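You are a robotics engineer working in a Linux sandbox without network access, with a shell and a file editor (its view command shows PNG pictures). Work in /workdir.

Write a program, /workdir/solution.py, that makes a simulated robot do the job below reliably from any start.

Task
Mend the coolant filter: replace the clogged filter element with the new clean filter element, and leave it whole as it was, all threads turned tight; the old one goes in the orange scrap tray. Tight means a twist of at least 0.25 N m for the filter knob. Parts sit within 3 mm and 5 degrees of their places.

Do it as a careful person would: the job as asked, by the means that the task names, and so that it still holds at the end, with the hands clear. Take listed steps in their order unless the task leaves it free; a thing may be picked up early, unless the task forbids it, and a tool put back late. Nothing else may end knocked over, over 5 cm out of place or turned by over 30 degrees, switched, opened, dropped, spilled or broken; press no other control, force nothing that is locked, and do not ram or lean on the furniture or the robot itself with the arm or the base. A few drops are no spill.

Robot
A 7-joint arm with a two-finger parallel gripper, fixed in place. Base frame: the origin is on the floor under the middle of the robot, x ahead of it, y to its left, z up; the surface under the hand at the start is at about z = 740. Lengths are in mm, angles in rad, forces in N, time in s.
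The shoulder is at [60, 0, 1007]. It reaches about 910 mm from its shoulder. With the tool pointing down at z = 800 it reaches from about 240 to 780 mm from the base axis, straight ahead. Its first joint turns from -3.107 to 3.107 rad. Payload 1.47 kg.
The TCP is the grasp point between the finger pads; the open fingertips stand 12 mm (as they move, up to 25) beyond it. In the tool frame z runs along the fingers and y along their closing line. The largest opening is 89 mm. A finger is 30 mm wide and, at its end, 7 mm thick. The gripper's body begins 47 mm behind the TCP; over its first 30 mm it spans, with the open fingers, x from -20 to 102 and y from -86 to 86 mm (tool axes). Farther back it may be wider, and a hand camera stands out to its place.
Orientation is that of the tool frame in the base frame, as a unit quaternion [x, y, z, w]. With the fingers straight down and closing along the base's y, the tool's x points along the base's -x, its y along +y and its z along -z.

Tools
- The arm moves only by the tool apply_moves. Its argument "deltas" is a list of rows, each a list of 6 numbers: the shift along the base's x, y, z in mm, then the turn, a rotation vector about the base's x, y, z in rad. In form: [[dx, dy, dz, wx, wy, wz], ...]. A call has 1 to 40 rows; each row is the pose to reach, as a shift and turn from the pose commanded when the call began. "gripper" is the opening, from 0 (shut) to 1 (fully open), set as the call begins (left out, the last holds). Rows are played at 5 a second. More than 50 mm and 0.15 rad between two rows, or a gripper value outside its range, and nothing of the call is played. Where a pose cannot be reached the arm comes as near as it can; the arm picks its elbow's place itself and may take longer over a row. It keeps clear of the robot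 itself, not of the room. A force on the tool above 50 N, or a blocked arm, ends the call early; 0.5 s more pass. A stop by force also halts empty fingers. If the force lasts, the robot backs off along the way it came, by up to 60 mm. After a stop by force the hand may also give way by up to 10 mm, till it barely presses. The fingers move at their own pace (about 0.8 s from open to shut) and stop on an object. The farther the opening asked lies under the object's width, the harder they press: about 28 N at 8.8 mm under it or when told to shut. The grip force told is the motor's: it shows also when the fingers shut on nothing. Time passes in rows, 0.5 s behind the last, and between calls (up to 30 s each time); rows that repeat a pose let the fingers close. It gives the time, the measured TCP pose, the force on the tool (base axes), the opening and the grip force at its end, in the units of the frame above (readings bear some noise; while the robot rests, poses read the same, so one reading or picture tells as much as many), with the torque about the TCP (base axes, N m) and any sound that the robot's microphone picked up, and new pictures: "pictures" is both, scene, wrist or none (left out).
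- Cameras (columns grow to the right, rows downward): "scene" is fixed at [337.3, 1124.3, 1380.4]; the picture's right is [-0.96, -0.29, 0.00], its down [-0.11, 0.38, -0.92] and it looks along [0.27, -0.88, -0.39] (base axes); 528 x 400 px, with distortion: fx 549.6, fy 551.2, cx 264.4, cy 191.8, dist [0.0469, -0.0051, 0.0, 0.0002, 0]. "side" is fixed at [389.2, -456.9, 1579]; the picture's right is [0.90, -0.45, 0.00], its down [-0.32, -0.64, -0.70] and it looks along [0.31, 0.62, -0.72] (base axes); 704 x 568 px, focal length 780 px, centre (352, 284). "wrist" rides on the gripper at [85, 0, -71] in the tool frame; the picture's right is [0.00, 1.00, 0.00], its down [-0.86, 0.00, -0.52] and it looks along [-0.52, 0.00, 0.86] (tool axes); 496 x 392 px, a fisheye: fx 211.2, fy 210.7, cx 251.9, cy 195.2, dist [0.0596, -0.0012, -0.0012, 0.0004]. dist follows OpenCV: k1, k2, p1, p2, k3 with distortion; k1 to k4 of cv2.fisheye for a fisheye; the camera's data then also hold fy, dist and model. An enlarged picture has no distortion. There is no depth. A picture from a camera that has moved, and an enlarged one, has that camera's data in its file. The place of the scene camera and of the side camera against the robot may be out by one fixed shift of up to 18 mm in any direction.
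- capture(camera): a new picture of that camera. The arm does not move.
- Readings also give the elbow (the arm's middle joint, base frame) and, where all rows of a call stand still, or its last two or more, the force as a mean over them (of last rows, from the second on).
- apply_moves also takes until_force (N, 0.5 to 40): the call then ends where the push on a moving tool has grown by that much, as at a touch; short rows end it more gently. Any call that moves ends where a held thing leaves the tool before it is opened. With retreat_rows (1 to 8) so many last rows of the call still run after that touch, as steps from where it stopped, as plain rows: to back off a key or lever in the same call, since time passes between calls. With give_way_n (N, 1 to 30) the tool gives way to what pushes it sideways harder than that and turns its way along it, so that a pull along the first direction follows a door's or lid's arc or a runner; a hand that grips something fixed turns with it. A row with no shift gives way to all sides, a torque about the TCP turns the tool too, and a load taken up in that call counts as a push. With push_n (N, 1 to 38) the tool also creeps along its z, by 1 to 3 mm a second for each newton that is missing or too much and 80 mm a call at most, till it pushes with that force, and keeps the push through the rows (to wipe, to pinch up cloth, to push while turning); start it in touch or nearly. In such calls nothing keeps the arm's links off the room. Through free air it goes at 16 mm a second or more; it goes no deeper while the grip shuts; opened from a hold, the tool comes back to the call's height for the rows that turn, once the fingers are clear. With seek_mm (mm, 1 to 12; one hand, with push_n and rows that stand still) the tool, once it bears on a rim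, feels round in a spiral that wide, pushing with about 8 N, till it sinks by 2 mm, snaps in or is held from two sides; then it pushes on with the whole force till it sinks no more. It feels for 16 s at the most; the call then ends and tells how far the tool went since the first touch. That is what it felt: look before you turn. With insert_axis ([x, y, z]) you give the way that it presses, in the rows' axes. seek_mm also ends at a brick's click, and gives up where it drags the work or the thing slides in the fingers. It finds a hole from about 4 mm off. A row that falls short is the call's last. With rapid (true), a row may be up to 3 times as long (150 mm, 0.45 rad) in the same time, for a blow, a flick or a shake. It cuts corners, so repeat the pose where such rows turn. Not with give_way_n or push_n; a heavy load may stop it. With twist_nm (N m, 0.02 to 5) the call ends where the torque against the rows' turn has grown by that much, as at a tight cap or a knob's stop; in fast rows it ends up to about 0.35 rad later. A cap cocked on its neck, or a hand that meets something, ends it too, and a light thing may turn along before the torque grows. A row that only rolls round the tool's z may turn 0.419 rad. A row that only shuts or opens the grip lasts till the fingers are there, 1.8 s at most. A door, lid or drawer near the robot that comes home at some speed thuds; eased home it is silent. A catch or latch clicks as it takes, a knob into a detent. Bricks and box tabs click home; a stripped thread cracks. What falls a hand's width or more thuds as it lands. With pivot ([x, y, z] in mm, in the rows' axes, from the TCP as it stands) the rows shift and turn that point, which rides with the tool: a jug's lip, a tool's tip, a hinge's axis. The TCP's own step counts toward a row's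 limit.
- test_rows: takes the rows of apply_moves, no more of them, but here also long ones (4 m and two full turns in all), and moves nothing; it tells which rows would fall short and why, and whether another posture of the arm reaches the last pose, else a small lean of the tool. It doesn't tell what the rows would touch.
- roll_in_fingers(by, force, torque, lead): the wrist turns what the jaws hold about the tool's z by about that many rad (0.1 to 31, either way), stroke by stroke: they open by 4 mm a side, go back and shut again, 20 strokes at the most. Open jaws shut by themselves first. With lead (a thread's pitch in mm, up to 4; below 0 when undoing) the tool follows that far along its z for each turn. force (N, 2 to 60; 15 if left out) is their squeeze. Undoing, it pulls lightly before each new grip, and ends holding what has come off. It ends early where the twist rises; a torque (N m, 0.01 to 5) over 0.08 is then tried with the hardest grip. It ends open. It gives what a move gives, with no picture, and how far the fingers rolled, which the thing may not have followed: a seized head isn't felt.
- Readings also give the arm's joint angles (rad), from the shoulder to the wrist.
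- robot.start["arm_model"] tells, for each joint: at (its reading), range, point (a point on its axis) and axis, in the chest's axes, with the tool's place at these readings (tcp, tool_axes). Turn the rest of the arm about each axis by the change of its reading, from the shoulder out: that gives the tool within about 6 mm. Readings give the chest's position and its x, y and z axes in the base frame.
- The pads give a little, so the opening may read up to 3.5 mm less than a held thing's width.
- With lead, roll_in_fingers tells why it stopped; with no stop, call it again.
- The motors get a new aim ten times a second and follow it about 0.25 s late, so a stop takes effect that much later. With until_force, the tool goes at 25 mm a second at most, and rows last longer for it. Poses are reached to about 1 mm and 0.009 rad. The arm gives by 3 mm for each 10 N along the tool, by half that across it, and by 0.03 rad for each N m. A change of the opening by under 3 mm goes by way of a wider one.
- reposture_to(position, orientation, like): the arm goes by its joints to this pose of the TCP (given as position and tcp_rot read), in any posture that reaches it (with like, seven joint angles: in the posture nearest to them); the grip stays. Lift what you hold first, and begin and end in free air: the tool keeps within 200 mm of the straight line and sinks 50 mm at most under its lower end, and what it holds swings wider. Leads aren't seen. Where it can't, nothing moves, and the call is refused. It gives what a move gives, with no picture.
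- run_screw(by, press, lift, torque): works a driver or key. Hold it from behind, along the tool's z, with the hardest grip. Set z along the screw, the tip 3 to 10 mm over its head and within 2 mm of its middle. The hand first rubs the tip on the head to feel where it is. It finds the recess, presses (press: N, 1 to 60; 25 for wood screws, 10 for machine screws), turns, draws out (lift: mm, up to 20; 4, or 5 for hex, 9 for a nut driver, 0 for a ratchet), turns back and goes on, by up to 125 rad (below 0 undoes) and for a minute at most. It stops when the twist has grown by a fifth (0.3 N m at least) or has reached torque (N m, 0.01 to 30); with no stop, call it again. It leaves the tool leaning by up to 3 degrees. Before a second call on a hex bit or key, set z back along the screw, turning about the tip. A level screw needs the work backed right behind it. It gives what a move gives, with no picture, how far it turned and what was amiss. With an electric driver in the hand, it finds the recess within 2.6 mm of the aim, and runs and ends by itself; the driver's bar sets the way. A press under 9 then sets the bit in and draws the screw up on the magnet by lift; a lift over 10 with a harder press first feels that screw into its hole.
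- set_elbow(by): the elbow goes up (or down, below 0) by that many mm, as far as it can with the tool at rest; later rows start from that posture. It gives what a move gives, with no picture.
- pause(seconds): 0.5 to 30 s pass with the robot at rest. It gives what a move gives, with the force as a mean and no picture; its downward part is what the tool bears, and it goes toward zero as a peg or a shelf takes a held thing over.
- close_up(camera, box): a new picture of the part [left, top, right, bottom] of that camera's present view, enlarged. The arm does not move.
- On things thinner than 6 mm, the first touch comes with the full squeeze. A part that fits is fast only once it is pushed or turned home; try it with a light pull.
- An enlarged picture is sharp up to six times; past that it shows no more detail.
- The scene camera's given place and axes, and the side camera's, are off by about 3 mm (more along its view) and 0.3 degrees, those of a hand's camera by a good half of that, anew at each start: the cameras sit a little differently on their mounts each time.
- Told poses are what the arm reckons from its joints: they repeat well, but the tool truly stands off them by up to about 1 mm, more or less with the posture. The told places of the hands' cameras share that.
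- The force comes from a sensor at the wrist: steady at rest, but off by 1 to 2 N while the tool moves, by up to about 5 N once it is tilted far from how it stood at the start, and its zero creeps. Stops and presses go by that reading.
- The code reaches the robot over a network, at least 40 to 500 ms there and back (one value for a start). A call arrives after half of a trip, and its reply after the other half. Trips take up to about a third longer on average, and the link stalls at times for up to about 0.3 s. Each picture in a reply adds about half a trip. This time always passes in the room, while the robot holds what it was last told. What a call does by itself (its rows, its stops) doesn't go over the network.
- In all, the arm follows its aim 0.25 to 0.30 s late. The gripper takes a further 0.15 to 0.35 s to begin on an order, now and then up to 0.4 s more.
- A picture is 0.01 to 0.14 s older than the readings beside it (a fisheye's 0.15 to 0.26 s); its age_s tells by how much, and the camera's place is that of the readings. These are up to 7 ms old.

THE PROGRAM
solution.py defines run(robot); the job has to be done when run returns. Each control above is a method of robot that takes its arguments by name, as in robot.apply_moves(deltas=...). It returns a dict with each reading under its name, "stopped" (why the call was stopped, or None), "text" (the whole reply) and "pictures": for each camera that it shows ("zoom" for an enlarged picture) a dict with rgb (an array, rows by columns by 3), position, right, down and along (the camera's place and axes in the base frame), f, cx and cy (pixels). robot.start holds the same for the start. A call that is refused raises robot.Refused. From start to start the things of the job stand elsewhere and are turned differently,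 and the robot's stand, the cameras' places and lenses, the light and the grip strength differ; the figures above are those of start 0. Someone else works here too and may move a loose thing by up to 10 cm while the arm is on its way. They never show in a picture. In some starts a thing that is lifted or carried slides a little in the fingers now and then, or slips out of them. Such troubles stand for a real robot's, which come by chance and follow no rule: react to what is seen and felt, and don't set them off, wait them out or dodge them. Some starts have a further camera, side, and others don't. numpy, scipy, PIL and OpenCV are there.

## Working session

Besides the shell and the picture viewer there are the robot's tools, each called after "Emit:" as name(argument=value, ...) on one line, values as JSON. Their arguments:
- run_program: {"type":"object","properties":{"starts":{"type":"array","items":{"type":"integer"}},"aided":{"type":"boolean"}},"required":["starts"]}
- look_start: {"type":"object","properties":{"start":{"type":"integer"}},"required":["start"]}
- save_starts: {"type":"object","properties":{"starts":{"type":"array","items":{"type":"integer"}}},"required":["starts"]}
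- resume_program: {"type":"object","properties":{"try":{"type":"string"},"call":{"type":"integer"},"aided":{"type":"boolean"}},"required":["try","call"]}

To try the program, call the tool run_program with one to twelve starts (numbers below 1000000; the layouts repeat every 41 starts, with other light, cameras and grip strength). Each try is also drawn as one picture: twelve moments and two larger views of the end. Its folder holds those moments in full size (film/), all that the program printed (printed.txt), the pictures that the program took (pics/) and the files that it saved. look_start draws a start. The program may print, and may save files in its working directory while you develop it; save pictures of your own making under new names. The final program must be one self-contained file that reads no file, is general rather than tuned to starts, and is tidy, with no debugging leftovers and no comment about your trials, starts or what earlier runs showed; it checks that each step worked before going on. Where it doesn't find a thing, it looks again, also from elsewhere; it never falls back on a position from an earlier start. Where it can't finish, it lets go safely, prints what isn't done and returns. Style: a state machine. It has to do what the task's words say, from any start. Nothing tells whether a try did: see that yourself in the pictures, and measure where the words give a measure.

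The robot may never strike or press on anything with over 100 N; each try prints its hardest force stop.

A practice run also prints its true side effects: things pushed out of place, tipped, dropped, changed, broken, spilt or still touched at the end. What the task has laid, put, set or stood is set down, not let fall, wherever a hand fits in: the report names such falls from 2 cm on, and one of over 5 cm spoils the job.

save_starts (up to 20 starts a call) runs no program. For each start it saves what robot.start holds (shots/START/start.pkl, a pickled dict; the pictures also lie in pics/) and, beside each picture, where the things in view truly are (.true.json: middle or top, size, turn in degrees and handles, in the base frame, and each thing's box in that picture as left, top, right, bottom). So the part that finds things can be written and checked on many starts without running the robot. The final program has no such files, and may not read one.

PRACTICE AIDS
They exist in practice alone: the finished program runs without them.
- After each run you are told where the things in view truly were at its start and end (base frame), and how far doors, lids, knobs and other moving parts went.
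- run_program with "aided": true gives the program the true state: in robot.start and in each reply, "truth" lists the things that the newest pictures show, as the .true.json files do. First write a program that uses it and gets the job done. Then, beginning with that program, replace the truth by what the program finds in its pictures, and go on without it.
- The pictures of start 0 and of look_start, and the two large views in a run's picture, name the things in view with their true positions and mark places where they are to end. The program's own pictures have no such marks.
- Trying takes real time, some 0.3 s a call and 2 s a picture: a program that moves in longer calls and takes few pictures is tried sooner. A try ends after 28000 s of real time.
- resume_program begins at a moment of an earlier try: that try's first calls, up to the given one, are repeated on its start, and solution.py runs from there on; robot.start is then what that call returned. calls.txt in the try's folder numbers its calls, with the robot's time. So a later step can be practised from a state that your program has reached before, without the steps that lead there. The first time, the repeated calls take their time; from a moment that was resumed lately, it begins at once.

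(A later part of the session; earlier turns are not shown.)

```bash
cd /workdir && ls runs runs/008* | head -40; cat runs/008*/printed.txt | cut -c1-260 | head -230
```

```text
runs:
002_start0
003_start0
004_start0
005_start0
006_start0
007_start4
008_start1

runs/008_start1:
calls.txt
film
film.png
log.pkl
pics
printed.txt
solution.py
== SURVEY t=0 call=0
   [1] t=5.8 25 {'gripper': 1.0} p=[453.1, 19.2, 1140.1] F=[-0.3, -0.1, -0.1] M=[0.0, -0.08, 0.0] w=88.7 g=0.0 q7=0.243
   [2] t=7.7 5 {'gripper': 1.0} p=[453.5, 36.7, 1146.3] F=[-0.4, 0.4, -0.2] M=[-0.05, -0.09, -0.04] w=88.7 g=0.0 q7=-0.023
  TRAY (array([624., 360., 744.]), 120) ([629.0, 367.0, 744.0], -58.0)
  FIT [4] bowl n=39 p=[730.3  130.35 816.44] ax=[0.03 0.01 1.  ] tilt=1.8 sup=0.57 col=0.68 intool=[ 72.82 -69.55 429.18] lean=32.8 err=[ 0.3   0.35 -0.56] ttilt=0 1.0s
  FIT [4] bowl n=364 p=[725.06 125.29 778.38] ax=[-0.28 -0.01  0.96] tilt=16.1 sup=0.37 col=0.89 intool=[ 48.32 -65.03 458.86] lean=15.0 err=[ -4.94  -4.71 -38.62] ttilt=0 2.4s
  FIT [5] bowl n=39 p=[997.9   -1.76 767.26] ax=[-0.05  1.   -0.04] tilt=92.2 sup=0.46 col=0.40 intool=[265.46  85.99 602.91] lean=163.5 err=[ 267.9  -131.76  -49.74] ttilt=0 0.9s
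  FIT [5] bowl n=364 p=[966.71  16.61 779.24] ax=[-0.69  0.12  0.71] tilt=44.5 sup=0.31 col=0.87 intool=[246.46  64.91 577.45] lean=-12.4 err=[ 236.71 -113.39  -37.76] ttilt=0 2.2s
  FIT [6] clean element n=39 p=[590.35  26.4  774.67] ax=[-0.  0.  1.] tilt=0.1 sup=0.87 col=0.99 intool=[-76.19  21.35 388.34] lean=31.0 err=[-0.65  0.4  -0.33] ttilt=0 0.9s
== MEASURE t=7.7 call=6
   [7] t=24.2 22 {'gripper': 1.0} p=[730.1, 130.3, 927.9] F=[0.1, 0.1, -0.4] M=[-0.01, 0.01, 0.0] w=88.7 g=0.0 q7=2.443
  FIT [8] bowl n=1 p=[730.21 128.4  814.72] ax=[0.01 0.01 1.  ] tilt=0.5 sup=0.69 col=0.34 intool=[  1.32  -0.61 113.55] lean=-0.5 err=[ 0.21 -1.6  -2.28] ttilt=0 0.3s
   [9] t=29.4 16 {'gripper': 1.0} p=[730.5, 130.2, 928.0] F=[0.4, 0.5, 0.0] M=[-0.07, 0.05, -0.01] w=88.7 g=0.0 q7=0.923
  FIT [10] bowl n=1 p=[730.3  129.81 816.8 ] ax=[0. 0. 1.] tilt=0.3 sup=0.65 col=0.28 intool=[ -0.25  -0.07 111.42] lean=-0.2 err=[ 0.3  -0.19 -0.2 ] ttilt=0 0.3s
   [11] t=34.6 16 {'gripper': 1.0} p=[730.2, 129.9, 927.8] F=[-0.1, 0.4, -0.1] M=[-0.06, -0.03, -0.01] w=88.7 g=0.1 q7=-0.62
  FIT [12] bowl n=1 p=[729.32 130.28 815.42] ax=[-0. -0.  1.] tilt=0.2 sup=0.68 col=0.37 intool=[ -0.21  -1.49 112.83] lean=-0.3 err=[-0.68  0.28 -1.58] ttilt=0 0.3s
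   [13] t=39.6 16 {'gripper': 1.0} p=[730.5, 129.9, 928.0] F=[-0.3, 0.8, -0.1] M=[-0.13, -0.05, 0.0] w=88.7 g=0.1 q7=-2.154
  FIT [14] bowl n=1 p=[728.72 129.01 815.25] ax=[ 0.01 -0.    1.  ] tilt=0.3 sup=0.66 col=0.36 intool=[  1.03  -2.18 113.02] lean=-0.3 err=[-1.28 -0.99 -1.75] ttilt=0 0.3s
   [15] t=43.6 10 {'gripper': 1.0} p=[730.6, 130.0, 928.5] F=[0.2, 0.5, 0.1] M=[-0.08, 0.04, -0.01] w=88.7 g=0.0 q7=-1.346
  FIT [16] bowl n=1 p=[728.78 129.74 815.22] ax=[ 0. -0.  1.] tilt=0.2 sup=0.68 col=0.39 intool=[  0.1   -2.03 113.2 ] lean=-0.3 err=[-1.22 -0.26 -1.78] ttilt=0 0.2s
  HEAD [729.75 129.47 740.  ] 89.76368952938718 mount [-0.3   0.87 -1.52]
== UNSCREW_KNOB t=43.6 call=16
   [17] t=46.4 2 {'gripper': np.float64(0.68)} p=[729.8, 129.2, 950.9] F=[0.3, 0.8, 0.1] M=[-0.12, 0.04, -0.01] w=60.9 g=0.0 q7=-1.365
  FIT [18] knob n=8 p=[729.81 129.53 873.3 ] ax=[ 0. -0.  1.] tilt=0.3 sup=0.73 col=0.91 intool=[ 0.25 -0.31 77.71] lean=-0.3 err=[ 0.81 -0.47  0.3 ] ttilt=0 0.4s
   [19] t=48.8 2  p=[729.9, 129.6, 921.0] F=[-0.3, 0.5, 0.0] M=[-0.07, -0.05, -0.01] w=60.9 g=0.1 q7=-1.342
   [20] t=51.5 9 {'until_force': 6} p=[730.4, 129.6, 891.3] F=[-0.1, 0.1, -0.2] M=[-0.02, -0.02, -0.01] w=60.9 g=0.1 q7=-1.326
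   [21] t=116.6 roll_in_fingers {'by': -31, 'force': 20, 'torque': 1.0, 'lead': -1.25} p=[730.0, 129.2, 895.3] F=[-0.1, 0.5, 0.0] M=[-0.07, -0.02, -0.01] w=54.5 g=0.0 q7=-2.777 fingers rolled: -13.963 strokes: 5
   [22] t=118.0 2  p=[729.5, 128.9, 920.5] F=[0.0, 0.0, -0.1] M=[-0.01, 0.0, -0.01] w=54.5 g=0.1 q7=-2.791
   [23] t=121.9 15 {'gripper': np.float64(0.68)} p=[730.0, 129.7, 954.9] F=[-0.1, 0.6, 0.0] M=[-0.1, -0.02, 0.0] w=60.3 g=0.2 q7=-1.47
  FIT [24] knob n=8 p=[729.96 128.85 875.98] ax=[-0.  0.  1.] tilt=0.2 sup=0.74 col=0.95 intool=[-0.53 -0.5  79.25] lean=0.1 err=[-0.04 -0.15 -0.02] ttilt=0 0.4s
   [25] t=124.4 2  p=[729.2, 129.3, 924.1] F=[0.0, 0.0, 0.0] M=[0.0, -0.01, 0.0] w=60.3 g=0.2 q7=-1.459
   [26] t=127.4 10 {'until_force': 6} p=[730.1, 129.2, 894.8] F=[0.1, 0.9, 0.0] M=[-0.13, 0.0, 0.0] w=60.3 g=0.0 q7=-1.45
   [27] t=191.1 roll_in_fingers {'by': -31, 'force': 20, 'torque': 1.0, 'lead': -1.25} p=[729.3, 128.4, 898.0] F=[0.1, 0.5, 0.1] M=[-0.08, 0.0, 0.01] w=51.9 g=0.1 q7=-2.798 fingers rolled: -13.963 strokes: 5
   [28] t=192.6 2  p=[730.0, 128.5, 920.8] F=[-0.2, 0.3, -0.5] M=[-0.04, -0.04, 0.0] w=51.9 g=0.1 q7=-2.808
   [29] t=196.5 15 {'gripper': np.float64(0.68)} p=[729.0, 128.0, 957.9] F=[-0.3, 0.5, 0.0] M=[-0.08, -0.07, 0.01] w=61.2 g=0.1 q7=-1.491
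  FIT [30] knob n=8 p=[730.17 128.98 878.82] ax=[ 0. -0.  1.] tilt=0.3 sup=0.71 col=0.93 intool=[ 0.69  0.67 79.43] lean=-0.3 err=[-0.83 -1.02 -0.18] ttilt=0 0.4s
   [31] t=199.1 2  p=[729.6, 129.1, 926.7] F=[-0.2, 0.4, -0.2] M=[-0.06, -0.04, 0.0] w=61.2 g=0.1 q7=-1.482
   [32] t=201.8 9 {'until_force': 6} p=[729.6, 130.0, 896.0] F=[0.3, 0.4, 0.0] M=[-0.07, 0.02, 0.0] w=61.2 g=0.0 q7=-1.473
   [33] t=235.2 roll_in_fingers {'by': -31, 'force': 20, 'torque': 1.0, 'lead': -1.25} p=[729.0, 128.4, 903.3] F=[0.1, 0.4, -0.7] M=[-0.07, 0.01, 0.0] w=36.5 g=28.0 q7=-2.808 fingers rolled: -7.679 strokes: 3 stopped: it has come off its thread and is still he
   [34] t=237.5 7 {'until_force': 18} p=[729.2, 127.7, 920.1] F=[0.0, 0.3, -0.5] M=[-0.05, -0.01, 0.0] w=36.5 g=28.1 q7=-2.817
  FIT [35] knob n=3 p=[730.43 128.69 901.95] ax=[ 0.   -0.01  1.  ] tilt=0.4 sup=0.80 col=0.71 intool=[-1.39  0.64 18.56] lean=0.0 err=[-0.57 -1.31 -0.05] ttilt=0 0.2s
   [36] t=242.5 15  p=[578.7, 141.3, 920.8] F=[-0.2, 0.1, -0.4] M=[-0.01, -0.03, 0.0] w=36.5 g=28.3 q7=-1.398
   [38] t=245.8 8  p=[580.2, 140.8, 813.1] F=[0.0, 0.3, -0.4] M=[-0.05, 0.0, 0.0] w=36.5 g=27.4 q7=-1.346
  FIT [39] knob n=3 p=[580.77 139.77 794.94] ax=[0.   0.01 1.  ] tilt=0.4 sup=0.77 col=0.73 intool=[-1.41  0.64 18.55] lean=0.3 err=[-1.23 -1.23 -0.06] ttilt=0 0.3s
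   [40] t=249.6 10 {'until_force': 5} p=[579.2, 141.5, 778.4] F=[-0.2, 0.5, -0.2] M=[-0.08, -0.04, 0.0] w=36.5 g=28.0 q7=-1.332
   [41] t=251.8 14 {'until_force': 3} p=[579.4, 141.7, 773.5] F=[-0.1, 0.7, 0.2] M=[-0.09, -0.05, 0.0] w=36.5 g=28.0 q7=-1.328 stopped in row 6: TOUCH
   [42] t=253.5 11 {'until_force': 3} p=[579.9, 141.0, 773.5] F=[-0.9, 0.6, 0.1] M=[-0.11, -0.11, 0.0] w=36.5 g=27.8 q7=-1.33 stopped in row 4: TOUCH
   [43] t=255.2 2 {'gripper': 0.68} p=[580.0, 141.1, 773.5] F=[-0.3, 0.6, -0.4] M=[-0.09, -0.05, 0.0] w=60.9 g=0.0 q7=-1.328
   [44] t=257.6 7  p=[580.2, 141.3, 833.6] F=[0.1, 0.5, -0.4] M=[-0.07, 0.0, 0.0] w=60.9 g=0.0 q7=-1.363
  FIT [45] knob n=8 p=[581.05 140.09 754.79] ax=[ 0. -0.  1.] tilt=0.0 sup=0.82 col=0.86 intool=[-1.79  1.43 78.9 ] lean=0.3 err=[-0.95 -1.91 -0.21] ttilt=0 0.4s
== REMOVE_BOWL t=257.6 call=45
   [46] t=260.8 6  p=[580.7, 141.3, 921.3] F=[-0.2, 0.1, -0.3] M=[-0.01, -0.04, 0.0] w=60.9 g=0.1 q7=-1.403
   [47] t=263.1 7 {'gripper': np.float64(0.88)} p=[729.5, 129.6, 920.0] F=[0.0, 0.6, 0.0] M=[-0.08, -0.01, 0.0] w=77.7 g=0.1 q7=-1.471
   [48] t=264.6 2 {'gripper': np.float64(0.88)} p=[730.1, 129.0, 908.1] F=[-0.1, 0.6, -0.6] M=[-0.09, -0.03, 0.0] w=77.7 g=0.1 q7=-1.47
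  FIT [49] bowl n=1 p=[729.84 129.22 817.1 ] ax=[ 0. -0.  1.] tilt=0.2 sup=0.82 col=0.82 intool=[ 0.16 -0.34 91.25] lean=-0.3 err=[-0.16 -0.78  0.1 ] ttilt=0 0.2s
   [50] t=267.0 2  p=[730.0, 129.4, 893.3] F=[0.2, 0.5, 0.0] M=[-0.06, 0.01, 0.0] w=77.7 g=0.0 q7=-1.464
   [51] t=270.5 13 {'until_force': 6} p=[730.0, 128.5, 848.2] F=[-0.5, 0.1, -0.2] M=[-0.02, -0.1, 0.0] w=77.7 g=0.1 q7=-1.456
  FIT [52] bowl n=1 p=[729.88 129.23 817.25] ax=[0. 0. 1.] tilt=0.1 sup=0.74 col=0.82 intool=[ 0.38 -0.27 31.11] lean=-0.1 err=[-0.12 -0.77  0.25] ttilt=0 0.3s
   [53] t=273.5 2 {'gripper': 0.47} p=[730.1, 128.6, 848.4] F=[0.1, 0.2, -0.5] M=[-0.03, -0.02, 0.0] w=54.8 g=27.7 q7=-1.464
   [54] t=279.3 24 {'until_force': 18} p=[729.9, 129.3, 951.6] F=[0.0, 0.6, -1.9] M=[-0.09, -0.01, 0.0] w=54.8 g=28.0 q7=-1.491
  FIT [55] bowl n=3 p=[729.97 129.17 920.61] ax=[ 0. -0.  1.] tilt=0.3 sup=0.92 col=0.88 intool=[-0.03 -0.21 31.38] lean=-0.4 err=[-0.03 -1.83  0.61] ttilt=0 0.2s
   [56] t=283.5 10  p=[700.5, -39.8, 952.4] F=[-0.2, 0.2, -1.9] M=[-0.03, -0.04, 0.0] w=54.8 g=27.4 q7=-1.384
   [58] t=286.6 7  p=[700.0, -39.5, 852.1] F=[0.2, 0.7, -1.8] M=[-0.11, 0.02, 0.0] w=54.8 g=28.0 q7=-1.367
  FIT [59] bowl n=3 p=[700.35 -39.74 821.09] ax=[-0. -0.  1.] tilt=0.0 sup=0.91 col=0.81 intool=[-0.06 -0.14 31.39] lean=-0.4 err=[-0.65 -1.74  0.09] ttilt=0 0.2s
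   [60] t=290.5 10 {'until_force': 5} p=[700.2, -40.2, 817.6] F=[0.2, 0.1, -1.9] M=[-0.02, 0.01, 0.0] w=54.8 g=28.0 q7=-1.361
   [61] t=293.0 14 {'until_force': 3} p=[700.8, -40.3, 812.4] F=[0.2, 0.5, -0.1] M=[-0.06, -0.07, -0.02] w=54.8 g=27.3 q7=-1.361 stopped in row 7: TOUCH
   [62] t=294.8 11 {'until_force': 3} p=[700.9, -40.3, 812.4] F=[0.5, 0.7, 0.0] M=[-0.08, -0.01, -0.01] w=54.8 g=28.2 q7=-1.361 stopped in row 4: TOUCH
   [63] t=296.9 2 {'gripper': 0.88} p=[700.8, -40.2, 812.4] F=[-0.2, 0.7, 0.1] M=[-0.11, -0.05, 0.0] w=77.1 g=0.0 q7=-1.361
   [64] t=299.2 7  p=[700.7, -39.0, 872.5] F=[0.1, 0.5, -0.3] M=[-0.09, 0.0, 0.0] w=77.1 g=0.1 q7=-1.367
  FIT [65] bowl n=1 p=[700.82 -40.26 781.24] ax=[-0.  0.  1.] tilt=0.2 sup=0.96 col=0.87 intool=[-0.28  0.34 91.45] lean=-0.4 err=[-0.18 -1.26  0.24] ttilt=0 0.3s
== SCRAP_ELEMENT t=299.2 call=65
   [66] t=302.2 5  p=[700.6, -39.6, 920.6] F=[0.3, 0.3, -0.1] M=[-0.05, 0.04, 0.0] w=77.7 g=0.1 q7=-1.375
   [67] t=304.9 8 {'gripper': np.float64(0.74)} p=[729.6, 129.8, 920.1] F=[-0.1, 0.4, -0.1] M=[-0.06, -0.03, 0.0] w=66.4 g=0.0 q7=-1.478
   [68] t=306.3 2 {'gripper': np.float64(0.74)} p=[729.9, 128.9, 895.8] F=[-0.3, 0.6, -0.5] M=[-0.08, -0.05, 0.0] w=66.4 g=0.1 q7=-1.471
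  FIT [69] clogged element n=1 p=[729.76 128.76 811.17] ax=[-0. -0.  1.] tilt=0.1 sup=0.81 col=0.69 intool=[-0.4  -0.31 85.06] lean=-0.1 err=[-0.24 -1.24  0.17] ttilt=0 0.3s
   [70] t=308.6 2  p=[729.5, 128.4, 880.6] F=[-0.3, 0.2, -0.1] M=[-0.04, -0.05, 0.0] w=66.4 g=0.1 q7=-1.47
   [71] t=311.9 12 {'until_force': 6} p=[729.5, 128.5, 836.5] F=[0.0, 0.1, -0.4] M=[-0.03, 0.0, 0.0] w=66.4 g=0.1 q7=-1.461
  FIT [72] clogged element n=1 p=[730.11 128.7  811.  ] ax=[ 0. -0.  1.] tilt=0.2 sup=0.83 col=0.88 intool=[ 0.   -0.01 25.73] lean=-0.3 err=[ 0.11 -1.3   0.  ] ttilt=0 0.3s
   [73] t=315.0 2 {'gripper': 0.34} p=[729.8, 128.4, 835.6] F=[0.0, 0.6, 0.2] M=[-0.06, -0.03, 0.0] w=43.2 g=27.5 q7=-1.461
   [74] t=320.8 24 {'until_force': 18} p=[729.8, 129.0, 940.0] F=[-0.2, 0.3, -1.1] M=[-0.05, -0.03, 0.01] w=43.2 g=27.8 q7=-1.485
  FIT [75] clogged element n=3 p=[729.95 128.96 915.74] ax=[ 0. -0.  1.] tilt=0.3 sup=0.81 col=0.88 intool=[ 0.   -0.18 24.86] lean=-0.4 err=[-0.05 -1.04 -0.26] ttilt=0 0.2s
   [76] t=325.3 13  p=[623.9, 360.8, 939.9] F=[0.1, 0.4, -1.0] M=[-0.07, 0.0, 0.0] w=43.2 g=27.9 q7=-1.4
  TRAY (array([632., 364., 744.]), 120) ([629.0, 367.0, 744.0], -58.0)
   [78] t=328.7 7  p=[624.0, 359.7, 848.8] F=[-0.1, 0.4, -0.9] M=[-0.07, -0.02, 0.0] w=43.2 g=27.6 q7=-1.375
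  TRAY (array([628., 368., 744.]), 120) ([629.0, 367.0, 744.0], -58.0)
   [80] t=330.9 2  p=[624.5, 360.2, 843.4] F=[0.0, 0.3, -0.7] M=[-0.03, 0.0, 0.01] w=43.2 g=27.5 q7=-1.374
  FIT [81] clogged element n=3 p=[624.28 360.02 819.13] ax=[0. 0. 1.] tilt=0.2 sup=0.84 col=0.85 intool=[-0.11 -0.24 24.87] lean=-0.3 err=[ 0.28 -0.98  0.13] ttilt=0 0.3s
   [82] t=334.9 10 {'until_force': 5} p=[624.0, 360.7, 808.6] F=[-0.1, 0.7, -0.7] M=[-0.1, -0.03, 0.0] w=43.2 g=27.7 q7=-1.365
   [83] t=337.5 14 {'until_force': 3} p=[624.2, 360.9, 803.6] F=[-0.1, 0.4, -0.1] M=[-0.03, -0.06, -0.01] w=43.2 g=27.6 q7=-1.363 stopped in row 8: TOUCH
   [84] t=339.4 11 {'until_force': 3} p=[624.3, 361.0, 803.6] F=[0.1, 0.6, 0.2] M=[-0.04, -0.03, 0.0] w=43.2 g=27.9 q7=-1.363 stopped in row 4: TOUCH
   [85] t=341.4 2 {'gripper': 0.74} p=[624.3, 361.0, 803.6] F=[0.0, 0.6, -0.3] M=[-0.1, -0.01, 0.0] w=66.4 g=0.0 q7=-1.363
   [86] t=343.8 7  p=[623.7, 360.9, 863.6] F=[0.0, -0.1, -0.4] M=[0.0, -0.01, 0.0] w=66.4 g=0.0 q7=-1.379
  FIT [87] clogged element n=1 p=[624.25 361.38 779.16] ax=[ 0. -0.  1.] tilt=0.2 sup=0.85 col=0.71 intool=[ 0.71  0.41 84.61] lean=-0.5 err=[ 0.25 -0.62  0.16] ttilt=0 0.3s
== FIT_ELEMENT t=343.8 call=87
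   [88] t=346.9 5  p=[623.7, 360.6, 920.9] F=[-0.3, 0.6, -0.1] M=[-0.11, -0.06, -0.01] w=66.4 g=0.0 q7=-1.395
   [89] t=350.3 12 {'gripper': np.float64(0.74)} p=[590.6, 26.7, 920.4] F=[-0.1, 0.8, -0.7] M=[-0.12, -0.03, -0.01] w=66.4 g=0.1 q7=-1.475
   [90] t=352.3 5 {'gripper': np.float64(0.74)} p=[590.6, 26.8, 859.8] F=[0.0, 0.4, 0.1] M=[-0.06, -0.01, 0.0] w=66.4 g=0.0 q7=-1.454
  FIT [91] clean element n=1 p=[590.62  24.98 775.71] ax=[0.   0.01 1.  ] tilt=0.4 sup=0.85 col=0.98 intool=[-1.5  -0.31 84.42] lean=0.2 err=[-0.38 -1.02  0.71] ttilt=0 0.3s
   [92] t=354.7 2  p=[590.5, 25.0, 845.5] F=[0.0, 0.4, -0.1] M=[-0.07, -0.02, 0.0] w=66.4 g=0.0 q7=-1.452
   [93] t=358.0 12 {'until_force': 6} p=[590.5, 25.3, 800.6] F=[-0.2, 0.6, 0.5] M=[-0.09, -0.04, 0.0] w=66.4 g=0.0 q7=-1.431
  FIT [94] clean element n=1 p=[590.81  24.62 775.25] ax=[ 0. -0.  1.] tilt=0.3 sup=0.86 col=0.92 intool=[-0.58 -0.15 25.68] lean=-0.3 err=[-0.19 -1.38  0.25] ttilt=0 0.3s
   [95] t=361.1 2 {'gripper': 0.34} p=[590.5, 25.2, 800.9] F=[-0.7, 0.8, 0.5] M=[-0.13, -0.08, 0.0] w=43.5 g=27.6 q7=-1.431
   [96] t=363.2 6 {'until_force': 18} p=[590.4, 25.1, 810.7] F=[0.0, 0.7, -1.1] M=[-0.11, 0.0, 0.0] w=43.5 g=27.9 q7=-1.436
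   [97] t=365.9 8  p=[590.5, 25.7, 940.9] F=[-0.2, 0.6, -0.8] M=[-0.1, -0.04, 0.0] w=43.5 g=28.1 q7=-1.477
  FIT [98] clean element n=3 p=[590.66  23.19 913.98] ax=[0.   0.01 1.  ] tilt=0.8 sup=0.83 col=0.96 intool=[-2.31 -0.15 26.71] lean=0.7 err=[-0.34 -3.81 -1.02] ttilt=0 0.3s
   [99] t=369.9 10  p=[729.9, 131.7, 941.5] F=[0.2, 0.2, -0.6] M=[-0.04, 0.02, 0.0] w=43.5 g=28.2 q7=-1.494
  FIT [100] clean element n=3 p=[730.15 129.93 915.36] ax=[0.   0.01 1.  ] tilt=0.4 sup=0.78 col=0.82 intool=[-2.1  -0.16 26.53] lean=1.0 err=[ 0.15 -3.07 -0.64] ttilt=1 0.3s
   [101] t=372.3 2  p=[728.6, 131.2, 935.1] F=[-0.4, 0.8, -0.6] M=[-0.13, -0.07, 0.0] w=43.5 g=27.4 q7=-1.492
   [102] t=373.7 2 {'until_force': 5} p=[729.2, 131.4, 932.6] F=[-0.2, 0.6, -0.8] M=[-0.08, -0.03, 0.0] w=43.5 g=28.4 q7=-1.492
   [103] t=376.5 9 {'until_force': 5} p=[729.7, 131.4, 925.1] F=[0.1, 0.2, -0.3] M=[-0.04, 0.01, 0.0] w=43.5 g=28.0 q7=-1.491
   [104] t=379.0 8 {'until_force': 5} p=[729.7, 131.1, 902.6] F=[0.0, 0.4, -1.0] M=[-0.05, -0.02, 0.0] w=43.2 g=27.8 q7=-1.487
   [105] t=381.8 9 {'until_force': 5} p=[729.7, 129.7, 895.3] F=[0.4, -1.8, 0.1] M=[-0.26, -0.02, 0.01] w=43.2 g=28.1 q7=-1.489
   [106] t=385.6 14 {'until_force': 5} p=[729.9, 129.6, 842.1] F=[-0.7, -2.6, 0.1] M=[-0.24, 0.04, 0.0] w=43.2 g=27.7 q7=-1.48
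   [107] t=388.6 14 {'until_force': 5} p=[729.7, 129.5, 836.9] F=[-0.1, -2.0, 0.3] M=[-0.21, -0.04, 0.0] w=43.2 g=28.0 q7=-1.48 stopped in row 10: TOUCH
   [108] t=390.7 10 {'until_force': 5} p=[729.9, 129.5, 836.9] F=[0.5, -1.7, 0.1] M=[-0.14, -0.07, -0.01] w=43.2 g=27.4 q7=-1.478 stopped in row 6: TOUCH
  FIT [109] clean element n=3 p=[729.84 129.82 810.93] ax=[-0. -0.  1.] tilt=0.1 sup=0.77 col=0.55 intool=[-1.  -0.2 26.1] lean=0.8 err=[-0.16 -1.18 -0.07] ttilt=0 0.3s
   [110] t=393.5 2 {'gripper': 0.74} p=[729.8, 131.0, 836.7] F=[-0.3, 0.8, -0.4] M=[-0.15, -0.06, 0.0] w=66.4 g=0.0 q7=-1.477
   [111] t=395.9 7  p=[729.6, 130.0, 897.0] F=[-0.1, 0.9, -0.2] M=[-0.15, -0.02, -0.01] w=66.4 g=0.2 q7=-1.487
  FIT [112] clean element n=1 p=[729.9  129.74 811.64] ax=[-0.  0.  1.] tilt=0.3 sup=0.81 col=0.73 intool=[-1.83 -0.08 85.38] lean=1.2 err=[-0.1  -1.26  0.64] ttilt=0 0.4s
== FIT_BOWL t=395.9 call=112
   [113] t=398.6 2  p=[729.2, 130.3, 920.9] F=[0.0, 0.2, 0.1] M=[-0.04, 0.0, 0.0] w=66.4 g=0.0 q7=-1.491
   [114] t=401.1 8 {'gripper': np.float64(0.88)} p=[701.0, -41.0, 920.3] F=[0.2, 0.5, -0.1] M=[-0.09, 0.03, -0.01] w=78.3 g=0.1 q7=-1.494
   [115] t=403.1 5 {'gripper': np.float64(0.88)} p=[700.5, -41.0, 871.9] F=[-0.2, 0.9, 0.0] M=[-0.15, -0.05, 0.0] w=78.3 g=0.1 q7=-1.487
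  FIT [116] bowl n=1 p=[701.16 -40.16 781.11] ax=[-0.  0.  1.] tilt=0.2 sup=0.96 col=0.89 intool=[ 0.25  0.21 91.1 ] lean=0.3 err=[ 0.16 -1.16  0.11] ttilt=0 0.3s
   [117] t=405.5 2  p=[700.9, -40.1, 856.7] F=[-0.2, 0.4, 0.3] M=[-0.08, -0.05, 0.0] w=78.3 g=0.1 q7=-1.484
   [118] t=408.9 12 {'until_force': 6} p=[701.1, -40.2, 811.8] F=[-0.4, 0.7, 0.1] M=[-0.12, -0.07, 0.0] w=78.3 g=0.0 q7=-1.477
  FIT [119] bowl n=1 p=[701.11 -40.34 781.44] ax=[-0. -0.  1.] tilt=0.2 sup=0.91 col=0.77 intool=[-0.37 -0.32 30.73] lean=-0.0 err=[ 0.11 -1.34  0.44] ttilt=0 0.3s
   [120] t=412.0 2 {'gripper': 0.47} p=[701.3, -40.5, 812.0] F=[0.3, 0.6, -0.1] M=[-0.1, -0.03, -0.01] w=54.5 g=27.6 q7=-1.475
   [121] t=414.2 6 {'until_force': 18} p=[701.6, -39.9, 822.1] F=[0.0, 0.7, -1.5] M=[-0.12, -0.01, -0.01] w=54.5 g=27.6 q7=-1.475
   [122] t=416.8 8  p=[701.8, -39.7, 951.8] F=[0.1, 0.8, -1.5] M=[-0.14, 0.0, -0.01] w=54.5 g=28.2 q7=-1.494
  FIT [123] bowl n=3 p=[701.54 -40.01 920.92] ax=[ 0. -0.  1.] tilt=0.2 sup=0.92 col=0.84 intool=[ 0.   -0.2  30.95] lean=-0.3 err=[-0.46 -2.01 -0.08] ttilt=0 0.3s
   [124] t=420.7 10  p=[729.8, 130.0, 951.9] F=[-0.1, 0.7, -1.5] M=[-0.12, -0.04, 0.0] w=54.5 g=27.7 q7=-1.492
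  FIT [125] bowl n=3 p=[729.84 129.81 921.15] ax=[0. 0. 1.] tilt=0.1 sup=0.92 col=0.87 intool=[ 0.04 -0.21 30.94] lean=-0.3 err=[-0.16 -1.19  0.15] ttilt=0 0.3s
   [126] t=423.0 2  p=[729.8, 130.1, 946.1] F=[0.1, 0.9, -1.8] M=[-0.14, -0.01, 0.0] w=54.5 g=28.0 q7=-1.491
   [127] t=425.7 8 {'until_force': 5} p=[729.8, 129.4, 921.7] F=[-0.3, 0.8, -1.4] M=[-0.13, -0.06, 0.0] w=54.5 g=27.7 q7=-1.485
   [128] t=428.5 9 {'until_force': 5} p=[729.7, 129.4, 913.8] F=[-0.5, 0.4, -1.5] M=[-0.07, -0.08, -0.01] w=54.5 g=28.1 q7=-1.484
   [129] t=432.2 13 {'until_force': 5} p=[730.0, 129.3, 864.6] F=[-0.2, 0.0, -1.7] M=[-0.01, -0.04, -0.01] w=54.5 g=27.5 q7=-1.473
   [130] t=434.9 9 {'until_force': 5} p=[730.6, 129.0, 857.0] F=[-0.5, 0.5, -1.1] M=[-0.13, -0.07, 0.0] w=54.5 g=27.8 q7=-1.471
   [131] t=437.5 8 {'until_force': 5} p=[730.4, 129.4, 850.1] F=[-0.1, 0.2, -2.1] M=[-0.06, -0.02, 0.0] w=54.5 g=28.2 q7=-1.47
   [132] t=439.9 12 {'until_force': 5} p=[730.3, 128.8, 847.8] F=[-0.6, 0.8, 0.0] M=[-0.12, -0.06, -0.02] w=54.5 g=28.4 q7=-1.47 stopped in row 7: TOUCH
   [133] t=442.0 10 {'until_force': 5} p=[730.1, 128.9, 847.8] F=[-0.8, 0.2, 0.3] M=[-0.06, -0.05, 0.0] w=54.5 g=27.9 q7=-1.471 stopped in row 6: TOUCH
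  FIT [134] bowl n=3 p=[730.01 129.48 817.09] ax=[ 0. -0.  1.] tilt=0.2 sup=0.76 col=0.80 intool=[ 0.15 -0.31 30.94] lean=-0.5 err=[ 0.01 -1.52  0.09] ttilt=0 0.3s
   [135] t=444.8 2 {'gripper': 0.88} p=[730.2, 128.9, 847.8] F=[-0.1, 0.8, 0.0] M=[-0.12, -0.03, 0.0] w=78.0 g=0.0 q7=-1.471
   [136] t=447.1 7  p=[729.3, 130.0, 907.8] F=[0.0, 0.4, -0.1] M=[-0.07, -0.01, -0.01] w=78.0 g=0.1 q7=-1.482
  FIT [137] bowl n=1 p=[730.44 129.45 817.26] ax=[0. 0. 1.] tilt=0.1 sup=0.80 col=0.83 intool=[-0.16  0.52 90.62] lean=-0.2 err=[ 0.44 -1.55  0.26] ttilt=0 0.3s
== START_KNOB t=447.1 call=137
   [138] t=449.5 2  p=[730.2, 130.0, 920.7] F=[-0.3, 0.5, -0.2] M=[-0.09, -0.06, 0.0] w=78.0 g=0.1 q7=-1.485
   [139] t=451.9 7 {'gripper': np.float64(0.68)} p=[580.7, 139.9, 920.2] F=[0.2, 0.6, -0.8] M=[-0.1, 0.03, 0.0] w=61.2 g=0.0 q7=-1.222
   [140] t=454.0 6 {'gripper': np.float64(0.68)} p=[581.3, 140.1, 832.8] F=[-0.2, 0.0, -0.1] M=[-0.01, -0.03, 0.0] w=61.2 g=0.0 q7=-1.185
  FIT [141] knob n=8 p=[580.56 140.5  755.03] ax=[ 0. -0.  1.] tilt=0.3 sup=0.80 col=0.90 intool=[ 0.52 -0.92 78.14] lean=-0.3 err=[-1.44 -1.5   0.03] ttilt=0 0.4s
   [142] t=456.4 2  p=[580.6, 140.8, 818.0] F=[-0.1, 0.4, 0.2] M=[-0.07, -0.03, 0.0] w=61.2 g=0.1 q7=-1.176
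   [143] t=459.8 12 {'until_force': 6} p=[580.9, 140.4, 772.8] F=[0.0, 0.6, 0.0] M=[-0.09, -0.01, 0.0] w=61.2 g=0.0 q7=-1.152
  FIT [144] knob n=8 p=[580.72 140.49 755.54] ax=[-0.  0.  1.] tilt=0.1 sup=0.83 col=0.82 intool=[ 0.03 -0.24 17.61] lean=-0.1 err=[-1.28 -1.51  0.54] ttilt=0 0.4s
   [145] t=462.8 2 {'gripper': 0.28} p=[580.8, 140.4, 772.9] F=[-0.4, 0.8, 0.0] M=[-0.13, -0.05, 0.0] w=36.8 g=27.6 q7=-1.145
   [146] t=464.9 6 {'until_force': 18} p=[580.8, 140.1, 782.9] F=[-0.3, 0.6, -0.4] M=[-0.09, -0.04, 0.0] w=36.8 g=28.0 q7=-1.15
   [147] t=467.7 9  p=[580.8, 140.6, 920.6] F=[0.0, 0.6, -0.5] M=[-0.1, -0.02, -0.01] w=36.8 g=27.5 q7=-1.211
  FIT [148] knob n=3 p=[580.78 140.44 902.86] ax=[-0.  0.  1.] tilt=0.2 sup=0.77 col=0.80 intool=[-0.05 -0.21 17.76] lean=-0.0 err=[-1.22 -1.56 -0.14] ttilt=0 0.3s
   [149] t=472.4 13  p=[729.8, 129.3, 920.6] F=[-0.6, 0.2, -0.7] M=[-0.05, -0.1, 0.01] w=36.8 g=28.0 q7=-2.372
  FIT [150] knob n=3 p=[729.69 129.52 903.23] ax=[-0. -0.  1.] tilt=0.0 sup=0.79 col=0.57 intool=[ 0.11 -0.23 17.57] lean=-0.0 err=[-0.31 -1.48  0.23] ttilt=0 0.3s
   [151] t=474.7 2  p=[729.9, 129.7, 906.9] F=[-0.2, 0.7, -0.1] M=[-0.09, -0.03, 0.0] w=36.8 g=27.7 q7=-2.37
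   [152] t=476.6 5 {'until_force': 5} p=[730.4, 130.1, 901.1] F=[0.3, 0.4, -0.4] M=[-0.06, 0.04, 0.01] w=36.8 g=27.6 q7=-2.368
   [153] t=479.5 14 {'until_force': 5} p=[730.1, 129.1, 897.6] F=[0.5, 0.3, 0.6] M=[-0.12, -0.04, -0.02] w=36.8 g=27.5 q7=-2.367 stopped in row 10: TOUCH
   [154] t=481.7 10 {'until_force': 5} p=[730.1, 129.1, 897.6] F=[0.7, 0.7, 0.4] M=[-0.16, 0.0, 0.0] w=36.8 g=28.4 q7=-2.367 stopped in row 6: TOUCH
  FIT [155] knob n=3 p=[730.25 129.2  879.82] ax=[-0.  0.  1.] tilt=0.1 sup=0.76 col=0.68 intool=[-0.2  -0.2  17.95] lean=0.0 err=[-0.75 -1.8  -0.18] ttilt=0 0.3s
   [156] t=484.2 3 {'push_n': 5} p=[730.1, 129.1, 897.6] F=[-1.4, 0.3, 5.2] M=[-0.21, 0.09, 0.02] w=36.8 g=27.7 q7=-2.368
   [157] t=488.9 19 {'push_n': 5, 'twist_nm': 0.2} p=[729.3, 128.8, 897.0] F=[-3.1, -1.7, 5.7] M=[-0.09, 0.09, 0.03] w=36.8 g=27.6 q7=-0.005
   [158] t=493.7 19 {'push_n': 5, 'twist_nm': 0.2} p=[730.2, 129.2, 896.7] F=[-1.3, -2.3, 4.0] M=[-0.04, 0.05, 0.04] w=36.8 g=27.9 q7=2.367
   [159] t=496.9 11 {'until_force': 11} p=[730.2, 129.2, 896.7] F=[3.0, -1.8, -4.7] M=[-0.01, -0.11, 0.02] w=36.8 g=27.9 q7=2.367
Setback while trying to start the knob on its thread: the knob's thread has not caught
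== RECOVER t=496.9 call=159
   [160] t=498.4 3  p=[730.2, 129.2, 896.7] F=[4.8, -2.2, -5.1] M=[0.15, 0.07, 0.04] w=36.8 g=27.8 q7=2.367
   [161] t=500.5 7 {'until_force': 18} p=[730.2, 129.2, 896.8] F=[3.7, -0.8, -1.5] M=[-0.06, 0.09, 0.01] w=36.5 g=28.0 q7=2.368 stopped in row 6: TOUCH
   [162] t=502.6 8 {'until_force': 18} p=[730.2, 129.1, 896.9] F=[5.0, -0.6, -2.7] M=[0.01, 0.12, 0.03] w=36.5 g=27.7 q7=2.368 stopped in row 6: TOUCH
Setback while trying to get clear after a setback: the knob is caught
== RECOVER t=502.6 call=162
   [163] t=504.2 3  p=[730.2, 129.1, 896.9] F=[1.3, -1.7, -1.3] M=[-0.13, 0.0, 0.01] w=36.5 g=27.8 q7=2.37
   [164] t=506.2 8 {'until_force': 18} p=[730.2, 129.1, 897.0] F=[4.6, -0.6, -2.3] M=[-0.03, 0.09, 0.03] w=36.5 g=28.3 q7=2.37 stopped in row 6: TOUCH
   [165] t=508.4 8 {'until_force': 18} p=[730.1, 129.0, 897.1] F=[5.0, -0.4, -2.6] M=[-0.06, 0.13, 0.03] w=36.5 g=27.4 q7=2.37 stopped in row 6: TOUCH
Setback while trying to get clear after a setback: the knob is caught
== RECOVER t=508.4 call=165
   [166] t=509.9 3  p=[730.2, 129.0, 897.1] F=[1.9, -2.3, -1.4] M=[-0.03, 0.03, 0.02] w=36.5 g=27.6 q7=2.372
   [167] t=511.9 8 {'until_force': 18} p=[730.2, 129.0, 897.2] F=[4.8, 0.2, -2.9] M=[-0.2, 0.12, 0.04] w=36.5 g=27.8 q7=2.372 stopped in row 5: TOUCH
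   [168] t=514.0 8 {'until_force': 18} p=[730.2, 128.9, 897.7] F=[3.9, -0.7, -2.9] M=[-0.04, 0.03, 0.03] w=36.5 g=27.8 q7=2.37 stopped in row 6: TOUCH
Setback while trying to get clear after a setback: the knob is caught
== RECOVER t=514.0 call=168
   [169] t=515.6 3  p=[730.2, 128.9, 897.7] F=[1.9, -2.3, -2.1] M=[-0.08, -0.08, 0.01] w=36.5 g=28.0 q7=2.372
   [170] t=517.6 8 {'until_force': 18} p=[730.2, 128.9, 897.8] F=[4.9, -0.5, -3.0] M=[-0.06, 0.08, 0.03] w=36.5 g=28.2 q7=2.372 stopped in row 6: TOUCH
   [171] t=520.0 8 {'until_force': 18} p=[730.2, 128.9, 897.9] F=[5.0, -0.9, -3.2] M=[-0.08, 0.11, 0.04] w=36.5 g=27.9 q7=2.374 stopped in row 6: TOUCH
Setback while trying to get clear after a setback: the knob is caught
== RECOVER t=520.0 call=171
   [172] t=521.5 3  p=[730.2, 128.8, 897.9] F=[4.2, -2.2, -3.1] M=[-0.05, 0.12, -0.04] w=36.5 g=27.4 q7=2.368
   [173] t=523.5 8 {'until_force': 18} p=[730.1, 128.8, 898.0] F=[4.3, -0.9, -3.8] M=[-0.08, -0.13, 0.02] w=36.5 g=28.0 q7=2.367 stopped in row 6: TOUCH
   [174] t=525.6 8 {'until_force': 18} p=[730.2, 128.7, 898.1] F=[3.7, -1.4, -2.6] M=[-0.05, -0.03, -0.01] w=36.5 g=27.5 q7=2.368 stopped in row 6: TOUCH
Setback while trying to get clear after a setback: the knob is caught
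== RECOVER t=525.6 call=174
   [175] t=527.2 3  p=[730.2, 128.8, 898.1] F=[3.4, -2.9, -3.3] M=[-0.04, -0.08, 0.01] w=36.5 g=27.8 q7=2.368
   [176] t=529.2 8 {'until_force': 18} p=[730.1, 128.7, 898.2] F=[4.0, -1.7, -2.8] M=[-0.04, -0.06, -0.02] w=36.5 g=28.5 q7=2.368 stopped in row 6: TOUCH
   [177] t=531.2 8 {'until_force': 18} p=[730.0, 128.9, 898.3] F=[3.4, -1.7, -2.5] M=[-0.03, 0.0, 0.01] w=36.5 g=28.3 q7=2.368 stopped in row 6: TOUCH
Setback while trying to get clear after a setback: the knob is caught
== GIVE_UP t=531.2 call=177
Not done: start the knob on its thread; turn the knob tight; look the work over



                                                                                                                                                                                                                                                                    
END START_KNOB {'START_KNOB': 7}
```

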